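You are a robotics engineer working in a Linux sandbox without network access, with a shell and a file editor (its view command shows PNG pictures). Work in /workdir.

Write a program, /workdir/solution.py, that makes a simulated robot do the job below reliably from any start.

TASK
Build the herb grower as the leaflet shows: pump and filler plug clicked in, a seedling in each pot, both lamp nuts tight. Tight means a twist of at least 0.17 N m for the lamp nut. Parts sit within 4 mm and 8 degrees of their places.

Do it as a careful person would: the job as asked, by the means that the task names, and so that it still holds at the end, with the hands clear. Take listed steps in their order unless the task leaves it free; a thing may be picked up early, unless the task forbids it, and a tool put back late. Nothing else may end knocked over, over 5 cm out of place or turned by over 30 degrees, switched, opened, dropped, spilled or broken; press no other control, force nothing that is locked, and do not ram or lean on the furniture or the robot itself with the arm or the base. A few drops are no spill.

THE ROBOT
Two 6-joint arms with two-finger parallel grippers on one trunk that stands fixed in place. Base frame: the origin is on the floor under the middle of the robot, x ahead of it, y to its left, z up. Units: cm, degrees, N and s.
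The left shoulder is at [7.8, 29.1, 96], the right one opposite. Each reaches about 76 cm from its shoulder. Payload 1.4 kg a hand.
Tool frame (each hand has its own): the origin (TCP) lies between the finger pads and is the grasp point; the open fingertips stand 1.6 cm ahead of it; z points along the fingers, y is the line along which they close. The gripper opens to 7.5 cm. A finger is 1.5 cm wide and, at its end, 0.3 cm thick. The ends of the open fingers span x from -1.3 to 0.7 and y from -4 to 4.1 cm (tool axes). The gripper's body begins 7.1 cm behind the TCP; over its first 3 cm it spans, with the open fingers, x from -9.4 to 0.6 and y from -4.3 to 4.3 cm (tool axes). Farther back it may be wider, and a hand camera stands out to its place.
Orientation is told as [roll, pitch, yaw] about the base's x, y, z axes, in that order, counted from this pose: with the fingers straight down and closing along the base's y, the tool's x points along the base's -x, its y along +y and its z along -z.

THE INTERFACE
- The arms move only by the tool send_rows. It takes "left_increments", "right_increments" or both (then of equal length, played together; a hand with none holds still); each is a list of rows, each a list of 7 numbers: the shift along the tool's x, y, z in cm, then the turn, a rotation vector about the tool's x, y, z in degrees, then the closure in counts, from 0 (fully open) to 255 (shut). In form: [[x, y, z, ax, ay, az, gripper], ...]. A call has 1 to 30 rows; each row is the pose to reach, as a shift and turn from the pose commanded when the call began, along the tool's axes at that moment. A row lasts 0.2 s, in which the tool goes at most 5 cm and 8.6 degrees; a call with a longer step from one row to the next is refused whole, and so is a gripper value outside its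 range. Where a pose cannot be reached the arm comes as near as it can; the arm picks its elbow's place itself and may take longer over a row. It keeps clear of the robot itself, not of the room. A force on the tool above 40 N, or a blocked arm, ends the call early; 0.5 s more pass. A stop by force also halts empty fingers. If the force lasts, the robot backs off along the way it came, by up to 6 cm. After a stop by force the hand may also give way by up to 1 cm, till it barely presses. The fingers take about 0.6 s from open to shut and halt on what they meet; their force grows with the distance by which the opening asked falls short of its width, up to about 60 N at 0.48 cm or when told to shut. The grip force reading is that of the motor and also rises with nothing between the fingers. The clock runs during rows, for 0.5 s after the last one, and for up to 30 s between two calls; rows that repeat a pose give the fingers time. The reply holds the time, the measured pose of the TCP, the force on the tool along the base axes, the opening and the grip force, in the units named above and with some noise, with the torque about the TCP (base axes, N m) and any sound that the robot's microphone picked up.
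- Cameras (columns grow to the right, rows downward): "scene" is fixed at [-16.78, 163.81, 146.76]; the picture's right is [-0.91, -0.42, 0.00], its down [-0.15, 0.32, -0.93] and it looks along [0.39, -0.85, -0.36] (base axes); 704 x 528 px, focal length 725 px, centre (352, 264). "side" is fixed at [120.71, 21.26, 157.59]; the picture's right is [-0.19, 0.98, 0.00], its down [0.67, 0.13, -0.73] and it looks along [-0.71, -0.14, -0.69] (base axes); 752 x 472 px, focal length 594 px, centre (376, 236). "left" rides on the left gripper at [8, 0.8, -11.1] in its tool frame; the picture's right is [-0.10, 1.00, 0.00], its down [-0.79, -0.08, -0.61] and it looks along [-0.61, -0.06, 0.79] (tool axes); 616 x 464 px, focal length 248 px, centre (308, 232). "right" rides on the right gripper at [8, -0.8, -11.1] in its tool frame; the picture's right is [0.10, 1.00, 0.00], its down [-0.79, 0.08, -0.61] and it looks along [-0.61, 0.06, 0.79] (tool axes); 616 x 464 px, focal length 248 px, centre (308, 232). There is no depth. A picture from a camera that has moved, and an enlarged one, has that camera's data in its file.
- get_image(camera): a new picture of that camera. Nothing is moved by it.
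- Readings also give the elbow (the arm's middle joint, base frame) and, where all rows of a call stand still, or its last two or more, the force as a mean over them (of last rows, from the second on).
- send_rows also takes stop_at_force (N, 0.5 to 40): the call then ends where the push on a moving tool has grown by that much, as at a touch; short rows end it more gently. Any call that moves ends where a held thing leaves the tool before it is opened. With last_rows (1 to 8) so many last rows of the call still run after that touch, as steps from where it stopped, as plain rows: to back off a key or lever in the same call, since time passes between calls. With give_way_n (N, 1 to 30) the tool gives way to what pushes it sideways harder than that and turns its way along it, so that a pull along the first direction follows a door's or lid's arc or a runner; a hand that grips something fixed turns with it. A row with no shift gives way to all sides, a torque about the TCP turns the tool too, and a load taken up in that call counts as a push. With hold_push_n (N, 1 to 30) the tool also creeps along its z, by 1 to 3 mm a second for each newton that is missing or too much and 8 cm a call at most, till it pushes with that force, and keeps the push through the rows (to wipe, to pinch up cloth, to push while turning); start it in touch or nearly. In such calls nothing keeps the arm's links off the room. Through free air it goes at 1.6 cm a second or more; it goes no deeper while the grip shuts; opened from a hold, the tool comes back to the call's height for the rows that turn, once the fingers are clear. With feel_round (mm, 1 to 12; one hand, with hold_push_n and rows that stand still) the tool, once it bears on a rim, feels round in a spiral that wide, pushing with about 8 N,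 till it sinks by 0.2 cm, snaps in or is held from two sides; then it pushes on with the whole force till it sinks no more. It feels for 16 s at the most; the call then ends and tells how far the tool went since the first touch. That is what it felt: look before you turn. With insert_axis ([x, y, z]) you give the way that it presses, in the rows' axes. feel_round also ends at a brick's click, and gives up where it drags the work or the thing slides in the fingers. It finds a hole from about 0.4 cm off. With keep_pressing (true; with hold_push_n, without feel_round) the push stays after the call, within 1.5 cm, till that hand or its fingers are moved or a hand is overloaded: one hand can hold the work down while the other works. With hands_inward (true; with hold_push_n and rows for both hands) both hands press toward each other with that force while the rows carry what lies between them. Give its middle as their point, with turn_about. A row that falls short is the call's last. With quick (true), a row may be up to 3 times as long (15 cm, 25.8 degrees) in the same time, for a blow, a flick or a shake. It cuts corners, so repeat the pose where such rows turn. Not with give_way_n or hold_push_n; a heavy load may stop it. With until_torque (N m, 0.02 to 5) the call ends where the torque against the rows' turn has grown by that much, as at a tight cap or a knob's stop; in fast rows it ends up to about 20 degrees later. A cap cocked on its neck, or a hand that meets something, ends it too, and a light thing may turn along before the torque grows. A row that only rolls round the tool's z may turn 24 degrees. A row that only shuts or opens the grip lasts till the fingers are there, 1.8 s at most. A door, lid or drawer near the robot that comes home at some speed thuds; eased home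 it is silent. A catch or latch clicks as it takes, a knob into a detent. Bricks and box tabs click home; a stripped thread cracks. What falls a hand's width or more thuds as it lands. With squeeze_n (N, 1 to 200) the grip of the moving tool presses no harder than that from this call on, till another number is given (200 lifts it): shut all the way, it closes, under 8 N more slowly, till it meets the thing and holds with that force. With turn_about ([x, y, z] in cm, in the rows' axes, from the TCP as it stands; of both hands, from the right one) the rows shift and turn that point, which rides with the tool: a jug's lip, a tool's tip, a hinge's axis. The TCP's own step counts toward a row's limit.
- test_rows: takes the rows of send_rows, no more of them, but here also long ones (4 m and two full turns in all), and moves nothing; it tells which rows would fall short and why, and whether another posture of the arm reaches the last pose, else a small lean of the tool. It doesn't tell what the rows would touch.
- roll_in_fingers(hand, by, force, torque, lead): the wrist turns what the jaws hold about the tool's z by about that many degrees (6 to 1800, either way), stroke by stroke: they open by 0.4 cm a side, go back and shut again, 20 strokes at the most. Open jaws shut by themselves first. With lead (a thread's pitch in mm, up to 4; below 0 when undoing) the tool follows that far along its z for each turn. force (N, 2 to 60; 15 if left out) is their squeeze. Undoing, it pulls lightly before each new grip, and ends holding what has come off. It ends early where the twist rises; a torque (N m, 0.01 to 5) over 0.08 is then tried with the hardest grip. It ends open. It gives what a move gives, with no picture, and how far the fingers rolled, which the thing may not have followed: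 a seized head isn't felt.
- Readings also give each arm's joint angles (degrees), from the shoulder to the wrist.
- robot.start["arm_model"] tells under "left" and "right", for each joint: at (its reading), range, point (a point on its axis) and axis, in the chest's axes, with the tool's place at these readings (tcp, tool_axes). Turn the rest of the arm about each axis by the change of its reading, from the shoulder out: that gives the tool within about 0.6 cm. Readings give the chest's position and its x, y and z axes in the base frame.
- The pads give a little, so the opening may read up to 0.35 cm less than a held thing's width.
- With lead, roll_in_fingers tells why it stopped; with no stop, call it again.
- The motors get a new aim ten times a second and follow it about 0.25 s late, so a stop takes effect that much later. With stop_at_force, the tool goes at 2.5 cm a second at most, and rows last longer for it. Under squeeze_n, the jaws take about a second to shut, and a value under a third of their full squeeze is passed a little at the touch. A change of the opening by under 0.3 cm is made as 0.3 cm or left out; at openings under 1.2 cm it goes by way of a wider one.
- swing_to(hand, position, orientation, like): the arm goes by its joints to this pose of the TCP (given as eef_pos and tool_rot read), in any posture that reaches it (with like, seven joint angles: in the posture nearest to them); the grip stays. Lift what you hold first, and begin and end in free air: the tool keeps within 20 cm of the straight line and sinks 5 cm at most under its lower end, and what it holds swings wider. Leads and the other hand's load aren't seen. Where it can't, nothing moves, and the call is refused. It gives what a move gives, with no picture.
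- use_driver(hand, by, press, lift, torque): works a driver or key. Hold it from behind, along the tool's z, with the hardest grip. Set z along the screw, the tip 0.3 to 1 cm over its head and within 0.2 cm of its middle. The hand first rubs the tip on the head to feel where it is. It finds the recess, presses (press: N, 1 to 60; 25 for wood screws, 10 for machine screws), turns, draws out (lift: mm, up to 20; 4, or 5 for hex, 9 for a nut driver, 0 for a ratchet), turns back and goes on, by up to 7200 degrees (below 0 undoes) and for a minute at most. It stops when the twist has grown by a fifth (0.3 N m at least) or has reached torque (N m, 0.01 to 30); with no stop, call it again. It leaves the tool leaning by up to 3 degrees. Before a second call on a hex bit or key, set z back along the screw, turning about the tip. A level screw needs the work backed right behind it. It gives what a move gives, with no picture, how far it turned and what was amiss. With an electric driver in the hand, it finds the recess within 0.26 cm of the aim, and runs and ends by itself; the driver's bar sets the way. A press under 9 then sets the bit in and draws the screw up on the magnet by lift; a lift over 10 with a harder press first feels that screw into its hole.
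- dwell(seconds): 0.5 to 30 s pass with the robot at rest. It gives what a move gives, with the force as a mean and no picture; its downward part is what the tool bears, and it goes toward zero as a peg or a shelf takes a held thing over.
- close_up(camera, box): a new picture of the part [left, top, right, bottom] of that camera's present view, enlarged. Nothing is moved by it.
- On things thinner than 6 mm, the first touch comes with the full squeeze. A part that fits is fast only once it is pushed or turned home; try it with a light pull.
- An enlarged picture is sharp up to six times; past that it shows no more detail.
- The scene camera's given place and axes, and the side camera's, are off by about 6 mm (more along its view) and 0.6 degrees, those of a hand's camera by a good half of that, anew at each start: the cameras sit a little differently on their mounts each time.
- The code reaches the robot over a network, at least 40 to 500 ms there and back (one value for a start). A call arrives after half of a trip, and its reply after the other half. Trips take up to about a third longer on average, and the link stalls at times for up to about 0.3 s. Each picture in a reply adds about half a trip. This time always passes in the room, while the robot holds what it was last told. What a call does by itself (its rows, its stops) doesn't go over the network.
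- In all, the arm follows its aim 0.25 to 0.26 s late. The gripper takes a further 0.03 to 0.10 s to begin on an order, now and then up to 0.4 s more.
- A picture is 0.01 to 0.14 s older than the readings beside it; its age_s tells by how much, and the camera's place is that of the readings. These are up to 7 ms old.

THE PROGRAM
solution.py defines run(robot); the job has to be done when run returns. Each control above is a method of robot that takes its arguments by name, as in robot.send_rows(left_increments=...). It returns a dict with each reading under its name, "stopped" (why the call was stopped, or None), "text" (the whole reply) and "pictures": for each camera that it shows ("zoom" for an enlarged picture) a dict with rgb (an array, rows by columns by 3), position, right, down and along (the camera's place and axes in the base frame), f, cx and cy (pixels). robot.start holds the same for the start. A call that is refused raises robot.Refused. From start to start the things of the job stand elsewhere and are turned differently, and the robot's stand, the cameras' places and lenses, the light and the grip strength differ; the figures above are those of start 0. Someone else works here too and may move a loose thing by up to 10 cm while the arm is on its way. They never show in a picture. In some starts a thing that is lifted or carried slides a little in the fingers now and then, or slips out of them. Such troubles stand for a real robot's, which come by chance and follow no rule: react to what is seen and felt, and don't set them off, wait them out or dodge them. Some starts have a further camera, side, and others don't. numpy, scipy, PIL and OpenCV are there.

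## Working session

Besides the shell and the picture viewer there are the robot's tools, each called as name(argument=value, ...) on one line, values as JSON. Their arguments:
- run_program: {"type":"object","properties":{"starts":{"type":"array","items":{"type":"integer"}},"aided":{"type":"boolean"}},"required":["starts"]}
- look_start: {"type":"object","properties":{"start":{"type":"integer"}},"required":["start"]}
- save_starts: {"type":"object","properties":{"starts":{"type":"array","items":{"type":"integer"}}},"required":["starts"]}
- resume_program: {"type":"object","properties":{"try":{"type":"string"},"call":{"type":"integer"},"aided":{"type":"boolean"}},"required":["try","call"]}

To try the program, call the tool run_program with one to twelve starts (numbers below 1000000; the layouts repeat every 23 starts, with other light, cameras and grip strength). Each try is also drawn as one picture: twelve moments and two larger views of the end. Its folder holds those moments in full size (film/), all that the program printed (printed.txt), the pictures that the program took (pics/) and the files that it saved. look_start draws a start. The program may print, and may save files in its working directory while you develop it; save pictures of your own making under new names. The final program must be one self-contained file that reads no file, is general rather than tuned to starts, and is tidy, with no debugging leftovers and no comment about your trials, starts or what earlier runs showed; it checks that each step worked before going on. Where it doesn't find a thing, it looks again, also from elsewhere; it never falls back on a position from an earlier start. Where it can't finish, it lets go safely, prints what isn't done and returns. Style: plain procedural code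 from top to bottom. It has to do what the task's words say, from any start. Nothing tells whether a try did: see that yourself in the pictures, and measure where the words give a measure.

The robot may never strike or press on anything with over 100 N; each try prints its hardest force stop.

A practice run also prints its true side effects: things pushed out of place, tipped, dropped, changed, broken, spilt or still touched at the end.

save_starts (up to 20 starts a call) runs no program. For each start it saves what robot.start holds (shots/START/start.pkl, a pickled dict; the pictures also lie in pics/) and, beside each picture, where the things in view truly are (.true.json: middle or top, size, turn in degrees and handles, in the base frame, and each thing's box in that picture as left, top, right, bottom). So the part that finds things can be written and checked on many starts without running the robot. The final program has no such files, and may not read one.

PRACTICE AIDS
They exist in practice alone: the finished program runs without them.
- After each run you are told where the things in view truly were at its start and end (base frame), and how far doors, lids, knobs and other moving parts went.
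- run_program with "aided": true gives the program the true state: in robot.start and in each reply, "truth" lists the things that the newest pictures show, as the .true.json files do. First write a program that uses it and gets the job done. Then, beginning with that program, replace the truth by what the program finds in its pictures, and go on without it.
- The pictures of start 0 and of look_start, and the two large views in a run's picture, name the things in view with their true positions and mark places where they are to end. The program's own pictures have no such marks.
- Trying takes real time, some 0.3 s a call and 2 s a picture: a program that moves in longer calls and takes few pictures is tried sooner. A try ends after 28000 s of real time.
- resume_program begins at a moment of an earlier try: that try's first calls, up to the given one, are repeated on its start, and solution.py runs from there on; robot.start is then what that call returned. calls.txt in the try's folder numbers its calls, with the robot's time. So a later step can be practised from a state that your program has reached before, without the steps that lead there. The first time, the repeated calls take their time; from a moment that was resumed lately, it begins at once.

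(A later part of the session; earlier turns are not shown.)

run_program(starts=[180,184,185,186,187,188,189,190,191,192,193,194], aided=true)

```text
start 180: the program ran to its end; ended at 1497 s after 734 calls; force stops 0; side effects: none; picture: runs/068_start180/film.png
truly, at the start (base frame, cm): grower tank middle [52.0, 7.5, 77.9], turned -90.0 degrees; pot deck middle [64.5, 34.5, 76.4], turned -90.0 degrees; grow pot middle [43.3, 54.6, 76.1], turned 88.0 degrees; seedling plug middle [41.8, -43.3, 77.3], turned 122.0 degrees; grow pot middle [54.6, 35.8, 77.0], turned 103.0 degrees; seedling plug middle [37.3, -24.2, 77.3], turned -57.0 degrees; grow pot middle [42.5, 12.5, 77.0], turned -10.0 degrees; seedling plug middle [61.6, -40.1, 75.5], turned -171.0 degrees; grow pot middle [35.0, 27.0, 75.8], turned -77.0 degrees; seedling plug middle [51.0, -12.9, 78.2], turned -64.0 degrees; lamp post middle [60.6, -22.5, 76.4], turned -90.0 degrees; lamp post middle [60.6, -29.0, 76.4], turned -90.0 degrees; lamp bar middle [66.8, 0.0, 75.7], turned -90.0 degrees; water pump middle [53.6, 54.6, 75.3], turned -16.0 degrees; filler plug middle [37.9, 35.3, 75.0], turned 79.0 degrees; lamp nut middle [39.1, -34.0, 75.5], turned -127.0 degrees
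truly, at the end (base frame, cm): grower tank middle [52.0, 7.5, 77.9], turned -90.0 degrees; pot deck middle [51.9, 7.4, 81.7], turned -90.0 degrees; grow pot middle [51.9, 2.3, 80.2], turned 34.0 degrees; seedling plug middle [52.0, 12.7, 81.8], turned -166.0 degrees; grow pot middle [51.9, 17.9, 80.2], turned -135.0 degrees; seedling plug middle [51.9, 18.0, 81.8], turned -37.0 degrees; grow pot middle [52.0, -3.1, 80.2], turned -33.0 degrees; seedling plug middle [52.0, -3.2, 81.8], turned -31.0 degrees; grow pot middle [51.9, 12.7, 80.2], turned 0.0 degrees; seedling plug middle [51.9, 2.3, 81.8], turned -55.0 degrees; lamp post middle [52.0, 22.7, 85.9], turned -95.0 degrees; lamp post middle [52.0, -7.7, 85.9], turned -95.0 degrees; lamp bar middle [52.0, 7.4, 93.1], turned -90.0 degrees; water pump middle [52.0, 7.5, 77.9], turned 150.0 degrees; filler plug middle [51.9, 7.4, 83.6], turned -59.0 degrees; lamp nut middle [52.0, 22.7, 94.2], turned 26.0 degrees
real 2918 s, cpu 353 s, 504 MB

start 184: the program ran to its end; ended at 1376 s after 727 calls; force stops 0; side effects: none; picture: runs/068_start184/film.png
truly, at the start (base frame, cm): grower tank middle [52.0, 12.5, 77.9], turned -90.0 degrees; pot deck middle [64.5, 39.5, 76.4], turned -90.0 degrees; grow pot middle [42.3, 58.2, 75.8], turned 177.0 degrees; seedling plug middle [41.0, -22.0, 78.2], turned -85.0 degrees; grow pot middle [54.0, 43.0, 77.0], turned -90.0 degrees; seedling plug middle [46.2, -14.8, 78.2], turned -53.0 degrees; grow pot middle [43.6, 36.9, 77.0], turned -158.0 degrees; seedling plug middle [37.6, -27.7, 77.3], turned -103.0 degrees; grow pot middle [42.2, 14.3, 77.0], turned -91.0 degrees; seedling plug middle [66.8, -31.1, 77.3], turned -44.0 degrees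; lamp post middle [60.6, -17.5, 76.4], turned -90.0 degrees; lamp post middle [60.6, -24.0, 76.4], turned -90.0 degrees; lamp bar middle [66.8, 5.0, 75.7], turned -90.0 degrees; water pump middle [48.1, 51.5, 76.2], turned -147.0 degrees; filler plug middle [37.0, 44.8, 74.9], turned 141.0 degrees; lamp nut middle [57.6, -10.5, 75.5], turned -115.0 degrees
truly, at the end (base frame, cm): grower tank middle [52.0, 12.5, 77.9], turned -90.0 degrees; pot deck middle [52.0, 12.4, 81.7], turned -90.0 degrees; grow pot middle [52.1, 23.0, 80.2], turned 81.0 degrees; seedling plug middle [52.0, 17.7, 81.8], turned -79.0 degrees; grow pot middle [52.0, 17.6, 80.2], turned -32.0 degrees; seedling plug middle [52.2, 23.1, 81.8], turned 23.0 degrees; grow pot middle [52.1, 1.9, 80.2], turned 80.0 degrees; seedling plug middle [52.1, 7.3, 81.8], turned -17.0 degrees; grow pot middle [52.1, 7.2, 80.2], turned -155.0 degrees; seedling plug middle [52.1, 2.0, 81.8], turned -8.0 degrees; lamp post middle [52.0, -2.7, 85.9], turned -95.0 degrees; lamp post middle [52.0, 27.7, 85.9], turned -95.0 degrees; lamp bar middle [52.1, 12.4, 93.1], turned -90.0 degrees; water pump middle [52.0, 12.5, 77.9], turned 179.0 degrees; filler plug middle [52.0, 12.4, 83.6], turned 15.0 degrees; lamp nut middle [52.0, -2.7, 94.2], turned -111.0 degrees
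real 2972 s, cpu 360 s, 296 MB

start 185: the program ran to its end; ended at 1536 s after 772 calls; force stops 0; side effects: none; picture: runs/068_start185/film.png
truly, at the start (base frame, cm): grower tank middle [52.0, 7.5, 77.9], turned -90.0 degrees; pot deck middle [64.5, 34.5, 76.4], turned -90.0 degrees; grow pot middle [40.5, 56.1, 76.1], turned 127.0 degrees; seedling plug middle [60.1, -34.4, 78.2], turned 38.0 degrees; grow pot middle [35.4, 42.0, 75.8], turned -111.0 degrees; seedling plug middle [41.7, -43.4, 77.3], turned -145.0 degrees; grow pot middle [35.0, 19.2, 75.8], turned -141.0 degrees; seedling plug middle [37.9, -19.4, 77.3], turned 71.0 degrees; grow pot middle [39.2, 30.0, 77.0], turned -12.0 degrees; seedling plug middle [40.5, -33.5, 78.2], turned 25.0 degrees; lamp post middle [60.6, -22.5, 76.4], turned -90.0 degrees; lamp post middle [60.6, -29.0, 76.4], turned -90.0 degrees; lamp bar middle [66.8, 0.0, 75.7], turned -90.0 degrees; water pump middle [59.4, 57.7, 75.3], turned 11.0 degrees; filler plug middle [50.2, 42.5, 75.8], turned 123.0 degrees; lamp nut middle [55.7, -17.3, 75.5], turned -85.0 degrees
truly, at the end (base frame, cm): grower tank middle [52.0, 7.5, 77.9], turned -90.0 degrees; pot deck middle [51.9, 7.5, 81.7], turned -90.0 degrees; grow pot middle [51.9, 2.4, 80.2], turned 2.0 degrees; seedling plug middle [52.0, -3.0, 81.8], turned 74.0 degrees; grow pot middle [52.0, 18.3, 80.2], turned -36.0 degrees; seedling plug middle [52.1, 12.7, 81.8], turned -81.0 degrees; grow pot middle [52.0, 12.7, 80.2], turned -72.0 degrees; seedling plug middle [52.0, 18.3, 81.8], turned 102.0 degrees; grow pot middle [51.9, -3.0, 80.2], turned -40.0 degrees; seedling plug middle [52.0, 2.3, 81.8], turned 121.0 degrees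; lamp post middle [52.0, 22.7, 85.9], turned -95.0 degrees; lamp post middle [51.9, -7.7, 85.9], turned -95.0 degrees; lamp bar middle [52.0, 7.5, 93.1], turned -90.0 degrees; water pump middle [52.0, 7.5, 77.9], turned 149.0 degrees; filler plug middle [51.9, 7.5, 83.6], turned 113.0 degrees; lamp nut middle [51.9, -7.7, 94.2], turned -87.0 degrees
real 3025 s, cpu 357 s, 521 MB

start 186: the program ran to its end; ended at 1398 s after 755 calls; force stops 0; side effects: none; picture: runs/068_start186/film.png
truly, at the start (base frame, cm): grower tank middle [52.0, 7.5, 77.9], turned -90.0 degrees; pot deck middle [64.5, 34.5, 76.4], turned -90.0 degrees; grow pot middle [53.4, 56.2, 76.1], turned -54.0 degrees; seedling plug middle [36.3, -25.8, 77.3], turned 5.0 degrees; grow pot middle [53.4, 36.1, 77.0], turned -131.0 degrees; seedling plug middle [56.6, -43.6, 77.3], turned -40.0 degrees; grow pot middle [42.6, 13.3, 77.0], turned -62.0 degrees; seedling plug middle [40.9, -39.6, 75.5], turned 135.0 degrees; grow pot middle [40.3, 29.7, 77.0], turned 133.0 degrees; seedling plug middle [50.8, -44.8, 77.3], turned -175.0 degrees; lamp post middle [60.6, -22.5, 76.4], turned -90.0 degrees; lamp post middle [60.6, -29.0, 76.4], turned -90.0 degrees; lamp bar middle [66.8, 0.0, 75.7], turned -90.0 degrees; water pump middle [44.5, 52.2, 75.3], turned 72.0 degrees; filler plug middle [44.2, 40.3, 75.8], turned -68.0 degrees; lamp nut middle [49.7, -29.0, 75.5], turned -50.0 degrees
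truly, at the end (base frame, cm): grower tank middle [52.0, 7.5, 77.9], turned -90.0 degrees; pot deck middle [52.0, 7.4, 81.7], turned -90.0 degrees; grow pot middle [52.0, 18.1, 80.2], turned -142.0 degrees; seedling plug middle [52.1, 12.7, 81.8], turned -11.0 degrees; grow pot middle [52.1, 12.7, 80.2], turned -70.0 degrees; seedling plug middle [51.9, -3.1, 81.8], turned -14.0 degrees; grow pot middle [51.9, -3.1, 80.2], turned -77.0 degrees; seedling plug middle [52.0, 18.1, 81.8], turned -125.0 degrees; grow pot middle [52.0, 2.2, 80.2], turned 15.0 degrees; seedling plug middle [52.0, 2.2, 81.8], turned -106.0 degrees; lamp post middle [52.0, -7.7, 85.9], turned -95.0 degrees; lamp post middle [52.0, 22.7, 85.9], turned -95.0 degrees; lamp bar middle [52.1, 7.4, 93.1], turned -90.0 degrees; water pump middle [52.0, 7.5, 77.9], turned -90.0 degrees; filler plug middle [52.0, 7.4, 83.6], turned 138.0 degrees; lamp nut middle [52.0, -7.7, 94.2], turned -4.0 degrees
real 2994 s, cpu 365 s, 522 MB

start 187: the program ran to its end; ended at 1467 s after 778 calls; force stops 0; side effects: none; picture: runs/068_start187/film.png
truly, at the start (base frame, cm): grower tank middle [57.0, 2.5, 77.9], turned -90.0 degrees; pot deck middle [69.5, 29.5, 76.4], turned -90.0 degrees; grow pot middle [49.2, 43.7, 77.0], turned -73.0 degrees; seedling plug middle [55.8, -41.2, 77.3], turned 77.0 degrees; grow pot middle [54.2, 33.5, 77.0], turned 63.0 degrees; seedling plug middle [42.4, -20.9, 77.3], turned 88.0 degrees; grow pot middle [46.9, 13.7, 77.0], turned -118.0 degrees; seedling plug middle [45.4, -37.4, 78.2], turned -164.0 degrees; grow pot middle [47.5, -2.0, 77.0], turned -55.0 degrees; seedling plug middle [53.2, -47.7, 77.3], turned 45.0 degrees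; lamp post middle [65.6, -27.5, 76.4], turned -90.0 degrees; lamp post middle [65.6, -34.0, 76.4], turned -90.0 degrees; lamp bar middle [71.8, -5.0, 75.7], turned -90.0 degrees; water pump middle [51.8, 50.5, 75.3], turned -66.0 degrees; filler plug middle [42.9, 39.5, 75.0], turned -6.0 degrees; lamp nut middle [43.2, -28.5, 75.1], turned 55.0 degrees
truly, at the end (base frame, cm): grower tank middle [57.0, 2.5, 77.9], turned -90.0 degrees; pot deck middle [57.0, 2.6, 81.7], turned -90.0 degrees; grow pot middle [57.0, -2.6, 80.2], turned -168.0 degrees; seedling plug middle [57.2, -8.1, 81.8], turned 167.0 degrees; grow pot middle [56.9, 7.7, 80.2], turned 41.0 degrees; seedling plug middle [57.2, 13.3, 81.8], turned 70.0 degrees; grow pot middle [57.1, 13.2, 80.2], turned -160.0 degrees; seedling plug middle [56.8, 7.7, 81.8], turned -106.0 degrees; grow pot middle [57.1, -8.1, 80.2], turned -15.0 degrees; seedling plug middle [56.9, -2.7, 81.8], turned 98.0 degrees; lamp post middle [57.1, 17.7, 85.9], turned -95.0 degrees; lamp post middle [57.0, -12.7, 85.9], turned -95.0 degrees; lamp bar middle [56.9, 2.6, 93.1], turned -90.0 degrees; water pump middle [57.0, 2.5, 77.9], turned 103.0 degrees; filler plug middle [57.0, 2.6, 83.6], turned -47.0 degrees; lamp nut middle [57.1, 17.7, 94.2], turned -163.0 degrees
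real 3114 s, cpu 386 s, 509 MB

start 188: the program ran to its end; ended at 1589 s after 788 calls; force stops 0; side effects: none; picture: runs/068_start188/film.png
truly, at the start (base frame, cm): grower tank middle [52.0, 7.5, 77.9], turned -90.0 degrees; pot deck middle [64.5, 34.5, 76.4], turned -90.0 degrees; grow pot middle [44.6, 46.5, 77.0], turned -27.0 degrees; seedling plug middle [61.4, -40.1, 75.5], turned 8.0 degrees; grow pot middle [46.9, 37.0, 77.0], turned -83.0 degrees; seedling plug middle [54.9, -42.3, 77.3], turned -169.0 degrees; grow pot middle [34.5, 16.4, 75.8], turned -133.0 degrees; seedling plug middle [53.9, -15.5, 78.2], turned 88.0 degrees; grow pot middle [41.1, 28.7, 77.0], turned -135.0 degrees; seedling plug middle [49.1, -39.8, 77.3], turned -64.0 degrees; lamp post middle [60.6, -22.5, 76.4], turned -90.0 degrees; lamp post middle [60.6, -29.0, 76.4], turned -90.0 degrees; lamp bar middle [66.8, 0.0, 75.7], turned -90.0 degrees; water pump middle [47.2, 54.7, 75.3], turned 113.0 degrees; filler plug middle [41.4, 39.3, 75.8], turned -17.0 degrees; lamp nut middle [50.3, -33.9, 75.5], turned -179.0 degrees
truly, at the end (base frame, cm): grower tank middle [52.0, 7.5, 77.9], turned -90.0 degrees; pot deck middle [51.9, 7.5, 81.7], turned -90.0 degrees; grow pot middle [51.9, -3.0, 80.2], turned 171.0 degrees; seedling plug middle [52.0, -3.0, 81.8], turned -136.0 degrees; grow pot middle [51.9, 2.3, 80.2], turned 160.0 degrees; seedling plug middle [52.0, 2.2, 81.8], turned -126.0 degrees; grow pot middle [51.9, 12.9, 80.2], turned 108.0 degrees; seedling plug middle [52.0, 12.8, 81.8], turned 136.0 degrees; grow pot middle [52.0, 18.1, 80.2], turned 147.0 degrees; seedling plug middle [51.9, 18.1, 81.8], turned 54.0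 degrees; lamp post middle [52.0, 22.7, 85.9], turned -95.0 degrees; lamp post middle [52.0, -7.7, 85.9], turned -95.0 degrees; lamp bar middle [52.0, 7.5, 93.1], turned -90.0 degrees; water pump middle [52.0, 7.5, 77.9], turned 155.0 degrees; filler plug middle [51.9, 7.5, 83.6], turned -50.0 degrees; lamp nut middle [52.0, 22.7, 94.2], turned 52.0 degrees
real 3181 s, cpu 379 s, 516 MB

start 189: the program ran to its end; ended at 2595 s after 1077 calls; force stops 0; side effects: none; picture: runs/068_start189/film.png
truly, at the start (base frame, cm): grower tank middle [35.0, 45.6, 77.9], turned -45.0 degrees; pot deck middle [24.7, 73.5, 76.4], turned -45.0 degrees; grow pot middle [-2.8, 66.7, 77.0], turned 30.0 degrees; seedling plug middle [41.3, 22.5, 78.2], turned -148.0 degrees; grow pot middle [17.9, 66.7, 77.0], turned 70.0 degrees; seedling plug middle [70.0, 13.4, 77.3], turned -148.0 degrees; grow pot middle [20.3, 38.4, 76.1], turned -172.0 degrees; seedling plug middle [74.3, 23.1, 77.3], turned 11.0 degrees; grow pot middle [11.7, 52.6, 77.0], turned -105.0 degrees; seedling plug middle [66.9, 19.9, 78.2], turned -131.0 degrees; lamp post middle [62.3, 30.5, 76.4], turned -45.0 degrees; lamp post middle [66.9, 25.9, 76.4], turned -45.0 degrees; lamp bar middle [50.8, 50.8, 75.7], turned -45.0 degrees; water pump middle [-2.1, 78.1, 75.3], turned 124.0 degrees; filler plug middle [7.8, 63.9, 75.8], turned 21.0 degrees; lamp nut middle [57.0, 32.0, 75.5], turned -125.0 degrees
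truly, at the end (base frame, cm): grower tank middle [34.9, 45.5, 77.9], turned -46.0 degrees; pot deck middle [34.9, 45.5, 81.7], turned -45.0 degrees; grow pot middle [38.6, 41.8, 80.2], turned -168.0 degrees; seedling plug middle [27.6, 53.0, 81.8], turned 179.0 degrees; grow pot middle [27.5, 53.1, 80.2], turned -109.0 degrees; seedling plug middle [38.6, 41.9, 81.8], turned -21.0 degrees; grow pot middle [31.2, 49.3, 80.2], turned -59.0 degrees; seedling plug middle [42.3, 38.0, 81.8], turned 93.0 degrees; grow pot middle [42.4, 38.0, 80.2], turned 172.0 degrees; seedling plug middle [31.3, 49.4, 81.8], turned -25.0 degrees; lamp post middle [24.3, 56.3, 85.9], turned 45.0 degrees; lamp post middle [25.3, 62.9, 75.6], turned -110.0 degrees; lamp bar middle [50.9, 50.8, 75.7], turned -45.0 degrees; water pump middle [34.9, 45.5, 77.9], turned -134.0 degrees; filler plug middle [34.9, 45.5, 83.6], turned -99.0 degrees; lamp nut middle [57.2, 32.0, 75.5], turned -125.0 degrees
real 5406 s, cpu 655 s, 340 MB

start 190: the program ran to its end; ended at 1493 s after 770 calls; force stops 0; side effects: none; picture: runs/068_start190/film.png
truly, at the start (base frame, cm): grower tank middle [51.9, 2.3, 77.9], turned -89.0 degrees; pot deck middle [64.5, 34.5, 76.4], turned -90.0 degrees; grow pot middle [40.3, 43.4, 77.0], turned -166.0 degrees; seedling plug middle [37.2, -24.5, 77.3], turned -128.0 degrees; grow pot middle [52.5, 36.2, 77.0], turned -166.0 degrees; seedling plug middle [36.5, -18.4, 77.3], turned 75.0 degrees; grow pot middle [39.3, 13.8, 77.0], turned -116.0 degrees; seedling plug middle [41.3, -41.3, 77.3], turned -69.0 degrees; grow pot middle [37.1, 22.1, 76.1], turned 105.0 degrees; seedling plug middle [37.2, -35.5, 77.3], turned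 -168.0 degrees; lamp post middle [60.6, -22.5, 76.4], turned -90.0 degrees; lamp post middle [60.6, -29.0, 76.4], turned -90.0 degrees; lamp bar middle [66.8, 0.0, 75.7], turned -90.0 degrees; water pump middle [51.6, 55.4, 75.3], turned 9.0 degrees; filler plug middle [44.3, 36.3, 75.8], turned -113.0 degrees; lamp nut middle [48.9, -43.3, 74.6], turned 21.0 degrees
truly, at the end (base frame, cm): grower tank middle [51.9, 2.3, 77.9], turned -89.0 degrees; pot deck middle [51.9, 2.3, 81.7], turned -89.0 degrees; grow pot middle [52.0, -2.9, 80.2], turned -166.0 degrees; seedling plug middle [52.1, -2.8, 81.8], turned -50.0 degrees; grow pot middle [51.9, 7.4, 80.2], turned 113.0 degrees; seedling plug middle [51.6, 12.8, 81.8], turned 101.0 degrees; grow pot middle [52.0, -8.3, 80.2], turned -92.0 degrees; seedling plug middle [51.9, -8.3, 81.8], turned 112.0 degrees; grow pot middle [51.6, 12.8, 80.2], turned -35.0 degrees; seedling plug middle [51.9, 7.5, 81.8], turned 177.0 degrees; lamp post middle [51.6, 17.5, 85.9], turned -93.0 degrees; lamp post middle [52.3, -12.9, 85.9], turned -94.0 degrees; lamp bar middle [52.0, 2.4, 93.1], turned -88.0 degrees; water pump middle [51.9, 2.3, 77.9], turned 154.0 degrees; filler plug middle [51.9, 2.3, 83.6], turned 122.0 degrees; lamp nut middle [52.3, -12.9, 94.2], turned 147.0 degrees
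real 3091 s, cpu 376 s, 518 MB

start 191: the program ran to its end; ended at 1388 s after 727 calls; force stops 0; side effects: none; picture: runs/068_start191/film.png
truly, at the start (base frame, cm): grower tank middle [52.0, 17.5, 77.9], turned -90.0 degrees; pot deck middle [64.5, 44.5, 76.4], turned -90.0 degrees; grow pot middle [46.2, 66.1, 76.1], turned 25.0 degrees; seedling plug middle [37.1, -25.7, 77.3], turned -137.0 degrees; grow pot middle [49.4, 51.5, 77.0], turned 52.0 degrees; seedling plug middle [63.1, -26.0, 77.3], turned -39.0 degrees; grow pot middle [52.5, 44.1, 77.0], turned -79.0 degrees; seedling plug middle [54.4, -5.0, 78.2], turned -87.0 degrees; grow pot middle [35.6, 16.2, 75.8], turned 101.0 degrees; seedling plug middle [50.4, -33.6, 77.3], turned -8.0 degrees; lamp post middle [60.6, -12.5, 76.4], turned -90.0 degrees; lamp post middle [60.6, -19.0, 76.4], turned -90.0 degrees; lamp bar middle [66.8, 10.0, 75.7], turned -90.0 degrees; water pump middle [41.6, 57.4, 76.2], turned -142.0 degrees; filler plug middle [37.1, 46.3, 74.9], turned 78.0 degrees; lamp nut middle [56.1, -27.7, 74.6], turned -103.0 degrees
truly, at the end (base frame, cm): grower tank middle [52.0, 17.5, 77.9], turned -90.0 degrees; pot deck middle [52.0, 17.5, 81.7], turned -90.0 degrees; grow pot middle [52.1, 28.1, 80.2], turned -26.0 degrees; seedling plug middle [52.0, 22.7, 81.8], turned -53.0 degrees; grow pot middle [52.0, 12.3, 80.2], turned -62.0 degrees; seedling plug middle [52.1, 6.9, 81.8], turned 41.0 degrees; grow pot middle [52.1, 6.9, 80.2], turned -125.0 degrees; seedling plug middle [51.9, 28.1, 81.8], turned -122.0 degrees; grow pot middle [51.9, 22.7, 80.2], turned -170.0 degrees; seedling plug middle [52.1, 12.3, 81.8], turned 126.0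 degrees; lamp post middle [52.0, 32.7, 85.9], turned -95.0 degrees; lamp post middle [52.0, 2.3, 85.9], turned -95.0 degrees; lamp bar middle [52.0, 17.4, 93.1], turned -90.0 degrees; water pump middle [52.0, 17.5, 77.9], turned 75.0 degrees; filler plug middle [52.0, 17.5, 83.6], turned 137.0 degrees; lamp nut middle [52.0, 2.3, 94.2], turned -37.0 degrees
real 2982 s, cpu 370 s, 298 MB

start 192: the program ran to its end; ended at 1378 s after 743 calls; force stops 0; side effects: none; picture: runs/068_start192/film.png
truly, at the start (base frame, cm): grower tank middle [52.0, 17.5, 77.9], turned -90.0 degrees; pot deck middle [64.5, 44.5, 76.4], turned -90.0 degrees; grow pot middle [40.1, 65.3, 76.1], turned -12.0 degrees; seedling plug middle [44.6, -32.2, 77.3], turned 141.0 degrees; grow pot middle [55.3, 45.7, 77.0], turned -116.0 degrees; seedling plug middle [64.5, -25.8, 77.3], turned -85.0 degrees; grow pot middle [41.1, 32.5, 77.0], turned -118.0 degrees; seedling plug middle [52.3, -5.5, 78.2], turned -123.0 degrees; grow pot middle [35.7, 43.6, 75.8], turned 75.0 degrees; seedling plug middle [38.2, -29.9, 77.3], turned -33.0 degrees; lamp post middle [60.6, -12.5, 76.4], turned -90.0 degrees; lamp post middle [60.6, -19.0, 76.4], turned -90.0 degrees; lamp bar middle [66.8, 10.0, 75.7], turned -90.0 degrees; water pump middle [51.7, 63.3, 75.3], turned 84.0 degrees; filler plug middle [46.0, 47.5, 75.8], turned -90.0 degrees; lamp nut middle [40.0, -12.4, 75.5], turned 8.0 degrees
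truly, at the end (base frame, cm): grower tank middle [52.0, 17.5, 77.9], turned -90.0 degrees; pot deck middle [51.9, 17.4, 81.7], turned -90.0 degrees; grow pot middle [52.0, 12.1, 80.2], turned -115.0 degrees; seedling plug middle [52.1, 12.1, 81.8], turned -109.0 degrees; grow pot middle [51.8, 28.0, 80.2], turned 23.0 degrees; seedling plug middle [51.8, 7.0, 81.8], turned -87.0 degrees; grow pot middle [51.9, 6.9, 80.2], turned 9.0 degrees; seedling plug middle [51.9, 28.1, 81.8], turned -137.0 degrees; grow pot middle [52.0, 22.6, 80.2], turned -99.0 degrees; seedling plug middle [52.1, 22.6, 81.8], turned 44.0 degrees; lamp post middle [52.0, 32.7, 85.9], turned -95.0 degrees; lamp post middle [52.0, 2.3, 85.9], turned -94.0 degrees; lamp bar middle [52.1, 17.5, 93.1], turned -90.0 degrees; water pump middle [52.0, 17.5, 77.9], turned 161.0 degrees; filler plug middle [51.9, 17.4, 83.6], turned -12.0 degrees; lamp nut middle [52.1, 32.7, 94.2], turned 36.0 degrees
real 2941 s, cpu 356 s, 335 MB

start 193: the program ran to its end; ended at 1385 s after 755 calls; force stops 0; side effects: none; picture: runs/068_start193/film.png
truly, at the start (base frame, cm): grower tank middle [52.0, 17.5, 77.9], turned -90.0 degrees; pot deck middle [64.5, 44.5, 76.4], turned -90.0 degrees; grow pot middle [38.6, 62.8, 76.1], turned 116.0 degrees; seedling plug middle [39.2, -19.5, 78.2], turned -28.0 degrees; grow pot middle [54.0, 48.0, 77.0], turned -90.0 degrees; seedling plug middle [54.7, -22.8, 78.2], turned -92.0 degrees; grow pot middle [39.7, 16.0, 77.0], turned 60.0 degrees; seedling plug middle [38.1, -30.4, 77.3], turned 59.0 degrees; grow pot middle [34.7, 27.1, 75.8], turned 100.0 degrees; seedling plug middle [51.5, -29.8, 77.3], turned -74.0 degrees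; lamp post middle [60.6, -12.5, 76.4], turned -90.0 degrees; lamp post middle [60.6, -19.0, 76.4], turned -90.0 degrees; lamp bar middle [66.8, 10.0, 75.7], turned -90.0 degrees; water pump middle [34.5, 51.7, 75.3], turned -157.0 degrees; filler plug middle [44.2, 49.8, 75.8], turned -14.0 degrees; lamp nut middle [62.2, -22.6, 75.5], turned -109.0 degrees
truly, at the end (base frame, cm): grower tank middle [52.0, 17.5, 77.9], turned -90.0 degrees; pot deck middle [52.0, 17.4, 81.7], turned -90.0 degrees; grow pot middle [52.0, 12.1, 80.2], turned 27.0 degrees; seedling plug middle [52.2, 28.0, 81.8], turned -1.0 degrees; grow pot middle [52.1, 28.0, 80.2], turned -177.0 degrees; seedling plug middle [52.1, 12.1, 81.8], turned -91.0 degrees; grow pot middle [52.0, 6.8, 80.2], turned -9.0 degrees; seedling plug middle [52.2, 22.7, 81.8], turned 90.0 degrees; grow pot middle [52.1, 22.7, 80.2], turned -145.0 degrees; seedling plug middle [51.9, 6.9, 81.8], turned -72.0 degrees; lamp post middle [52.0, 32.7, 85.9], turned -95.0 degrees; lamp post middle [52.0, 2.3, 85.9], turned -5.0 degrees; lamp bar middle [52.1, 17.4, 93.1], turned -90.0 degrees; water pump middle [52.0, 17.5, 77.9], turned -80.0 degrees; filler plug middle [52.0, 17.4, 83.6], turned 61.0 degrees; lamp nut middle [52.0, 2.3, 94.2], turned -66.0 degrees
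real 3004 s, cpu 360 s, 303 MB

start 194: the program ran to its end; ended at 1988 s after 820 calls; force stops 0; side effects: none; picture: runs/068_start194/film.png
truly, at the start (base frame, cm): grower tank middle [52.0, 12.5, 77.9], turned -90.0 degrees; pot deck middle [64.5, 39.5, 76.4], turned -90.0 degrees; grow pot middle [41.7, 52.6, 77.0], turned 126.0 degrees; seedling plug middle [33.9, -21.0, 75.5], turned 94.0 degrees; grow pot middle [51.3, 44.5, 77.0], turned 101.0 degrees; seedling plug middle [49.7, -9.2, 78.2], turned 106.0 degrees; grow pot middle [54.0, 35.0, 77.0], turned -90.0 degrees; seedling plug middle [56.1, -8.5, 78.2], turned 64.0 degrees; grow pot middle [35.7, 34.9, 76.1], turned 77.0 degrees; seedling plug middle [34.0, -26.1, 75.5], turned -93.0 degrees; lamp post middle [60.6, -17.5, 76.4], turned -90.0 degrees; lamp post middle [60.6, -24.0, 76.4], turned -90.0 degrees; lamp bar middle [66.8, 5.0, 75.7], turned -90.0 degrees; water pump middle [53.8, 58.2, 75.3], turned -76.0 degrees; filler plug middle [41.6, 45.5, 75.8], turned 145.0 degrees; lamp nut middle [55.5, -37.7, 74.6], turned -50.0 degrees
truly, at the end (base frame, cm): grower tank middle [52.0, 12.5, 77.9], turned -90.0 degrees; pot deck middle [52.1, 12.5, 81.7], turned -90.0 degrees; grow pot middle [52.0, 2.0, 80.2], turned 128.0 degrees; seedling plug middle [52.1, 7.4, 81.8], turned -53.0 degrees; grow pot middle [52.2, 23.1, 80.2], turned 28.0 degrees; seedling plug middle [52.3, 23.0, 81.8], turned 117.0 degrees; grow pot middle [52.1, 17.7, 80.2], turned -140.0 degrees; seedling plug middle [52.2, 17.6, 81.8], turned 46.0 degrees; grow pot middle [52.0, 7.4, 80.2], turned 46.0 degrees; seedling plug middle [52.0, 2.1, 81.8], turned 32.0 degrees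; lamp post middle [52.0, -2.7, 85.9], turned -95.0 degrees; lamp post middle [52.0, 27.7, 85.9], turned -95.0 degrees; lamp bar middle [51.9, 12.5, 93.1], turned -90.0 degrees; water pump middle [52.0, 12.5, 77.9], turned -179.0 degrees; filler plug middle [52.1, 12.5, 83.6], turned 138.0 degrees; lamp nut middle [52.0, -2.7, 94.2], turned 19.0 degrees
real 3579 s, cpu 399 s, 296 MB
```

```bash
cd /workdir; cp tmp/final_2.py solution.py; for d in runs/068_*; do echo "== $d $(grep -h END $d/log.txt)"; [ $d != runs/068_start189 ] && grep -h -E "TROUBLE|Error" $d/log.txt|cut -c1-110; done; grep -n -E "\] take (post|bar)|TROUBLE|seat post|Not done|nudge|no route" runs/068_start189/log.txt | cut -c1-175
```

```text
== runs/068_start180 [732 1496s] END 0
== runs/068_start184 [725 1376s] END 0
== runs/068_start185 [770 1535s] END 0
[185 347s] TROUBLE the fingers missed the plug
== runs/068_start186 [753 1398s] END 0
== runs/068_start187 [776 1466s] END 0
[212 379s] TROUBLE the fingers missed the pot
== runs/068_start188 [786 1588s] END 0
[262 506s] TROUBLE the pot isn't where it was
== runs/068_start189 [1075 2594s] END 3
== runs/068_start190 [768 1493s] END 0
== runs/068_start191 [725 1388s] END 0
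[592 1109s] TROUBLE stopped in row 12 (left hand): the held thing left the tool; the commanded pose is now the
== runs/068_start192 [741 1378s] END 0
== runs/068_start193 [753 1384s] END 0
[354 599s] TROUBLE stopped in row 17 (right hand): the held thing left the tool; the commanded pose is now the
[420 718s] TROUBLE the post isn't where it was
== runs/068_start194 [818 1986s] END 0
[199 455s] TROUBLE stopped in row 10 (left hand): the held thing left the tool; the commanded pose is now the 
[223 512s] TROUBLE stopped in row 6 (left hand): the held thing left the tool; the commanded pose is now the m
[505 1171s] TROUBLE stopped in row 4 (left hand): the held thing left the tool; the commanded pose is now the 
357:[388 804s] take post left 41.47 [62.24 30.49 76.42] tilt 90 tool [ 0.4   0.41 -0.82] rest [ 7.62 74.54 75.61]
366:[398 848s] TROUBLE the post can't be put there as it is held
372:[400 849s] TROUBLE the post can't be put there as it is held
405:[410 866s] take post left 51.3 [62.2  30.56 76.41] tilt 89 tool [ 0.37  0.35 -0.86] rest [20.73 73.55 75.61]
422:[427 916s] take post left 33.32 [27.78 68.97 75.6 ] tilt 89 tool [-0.48  0.3  -0.82] rest False
439:[452 967s] seat post [-0.08 -0.07 -0.04] [-0.03  0.13  0.2 ]
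450:[454 967s] take post left 44.55 [66.85 25.87 76.41] tilt 89 tool [ 0.5   0.5  -0.71] rest [ 6.31 70.07 75.61]
463:[471 1025s] TROUBLE the post isn't where it was
472:[481 1043s] take post left 23.3 [14.5  69.1  75.61] tilt 89 tool [-0.57  0.07 -0.82] rest False
480:[490 1075s] TROUBLE the fingers missed the post
492:[501 1091s] take post left 23.25 [ 8.   64.49 75.61] tilt 90 tool [ 0.64 -0.08 -0.77] rest False
545:[577 1306s] TROUBLE the post doesn't go into its seat
590:[640 1470s] TROUBLE the post doesn't go into its seat
606:[652 1496s] take post left 43.28 [18.02 48.55 75.61] tilt 89 tool [ 0.36 -0.44 -0.82] rest False
654:[727 1690s] TROUBLE the post doesn't go into its seat
661:[732 1702s] TROUBLE an arm fell short of its aim
680:[744 1725s] take post left 65.72 [49.61 45.1  75.61] tilt 89 tool [ 0.27 -0.32 -0.91] rest False
727:[819 1950s] TROUBLE the post doesn't go into its seat
771:[882 2098s] TROUBLE the post doesn't go into its seat
791:[895 2124s] take post left 87.51 [45.98 47.31 75.61] tilt 89 tool [ 0.06 -0.06 -1.  ] rest False
835:[968 2306s] TROUBLE the post doesn't go into its seat
841:[971 2310s] TROUBLE the post can't be put there as it is held
862:[984 2335s] take post left 103.52 [31.54 63.19 75.61] tilt 90 tool [ 0.27 -0.32 -0.91] rest False
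908:[1058 2532s] TROUBLE the post doesn't go into its seat
915:[1063 2543s] TROUBLE an arm fell short of its aim
917:Not done: post, bar, nut, because an arm fell short of its aim.
918:[1066 2548s] no route left
```

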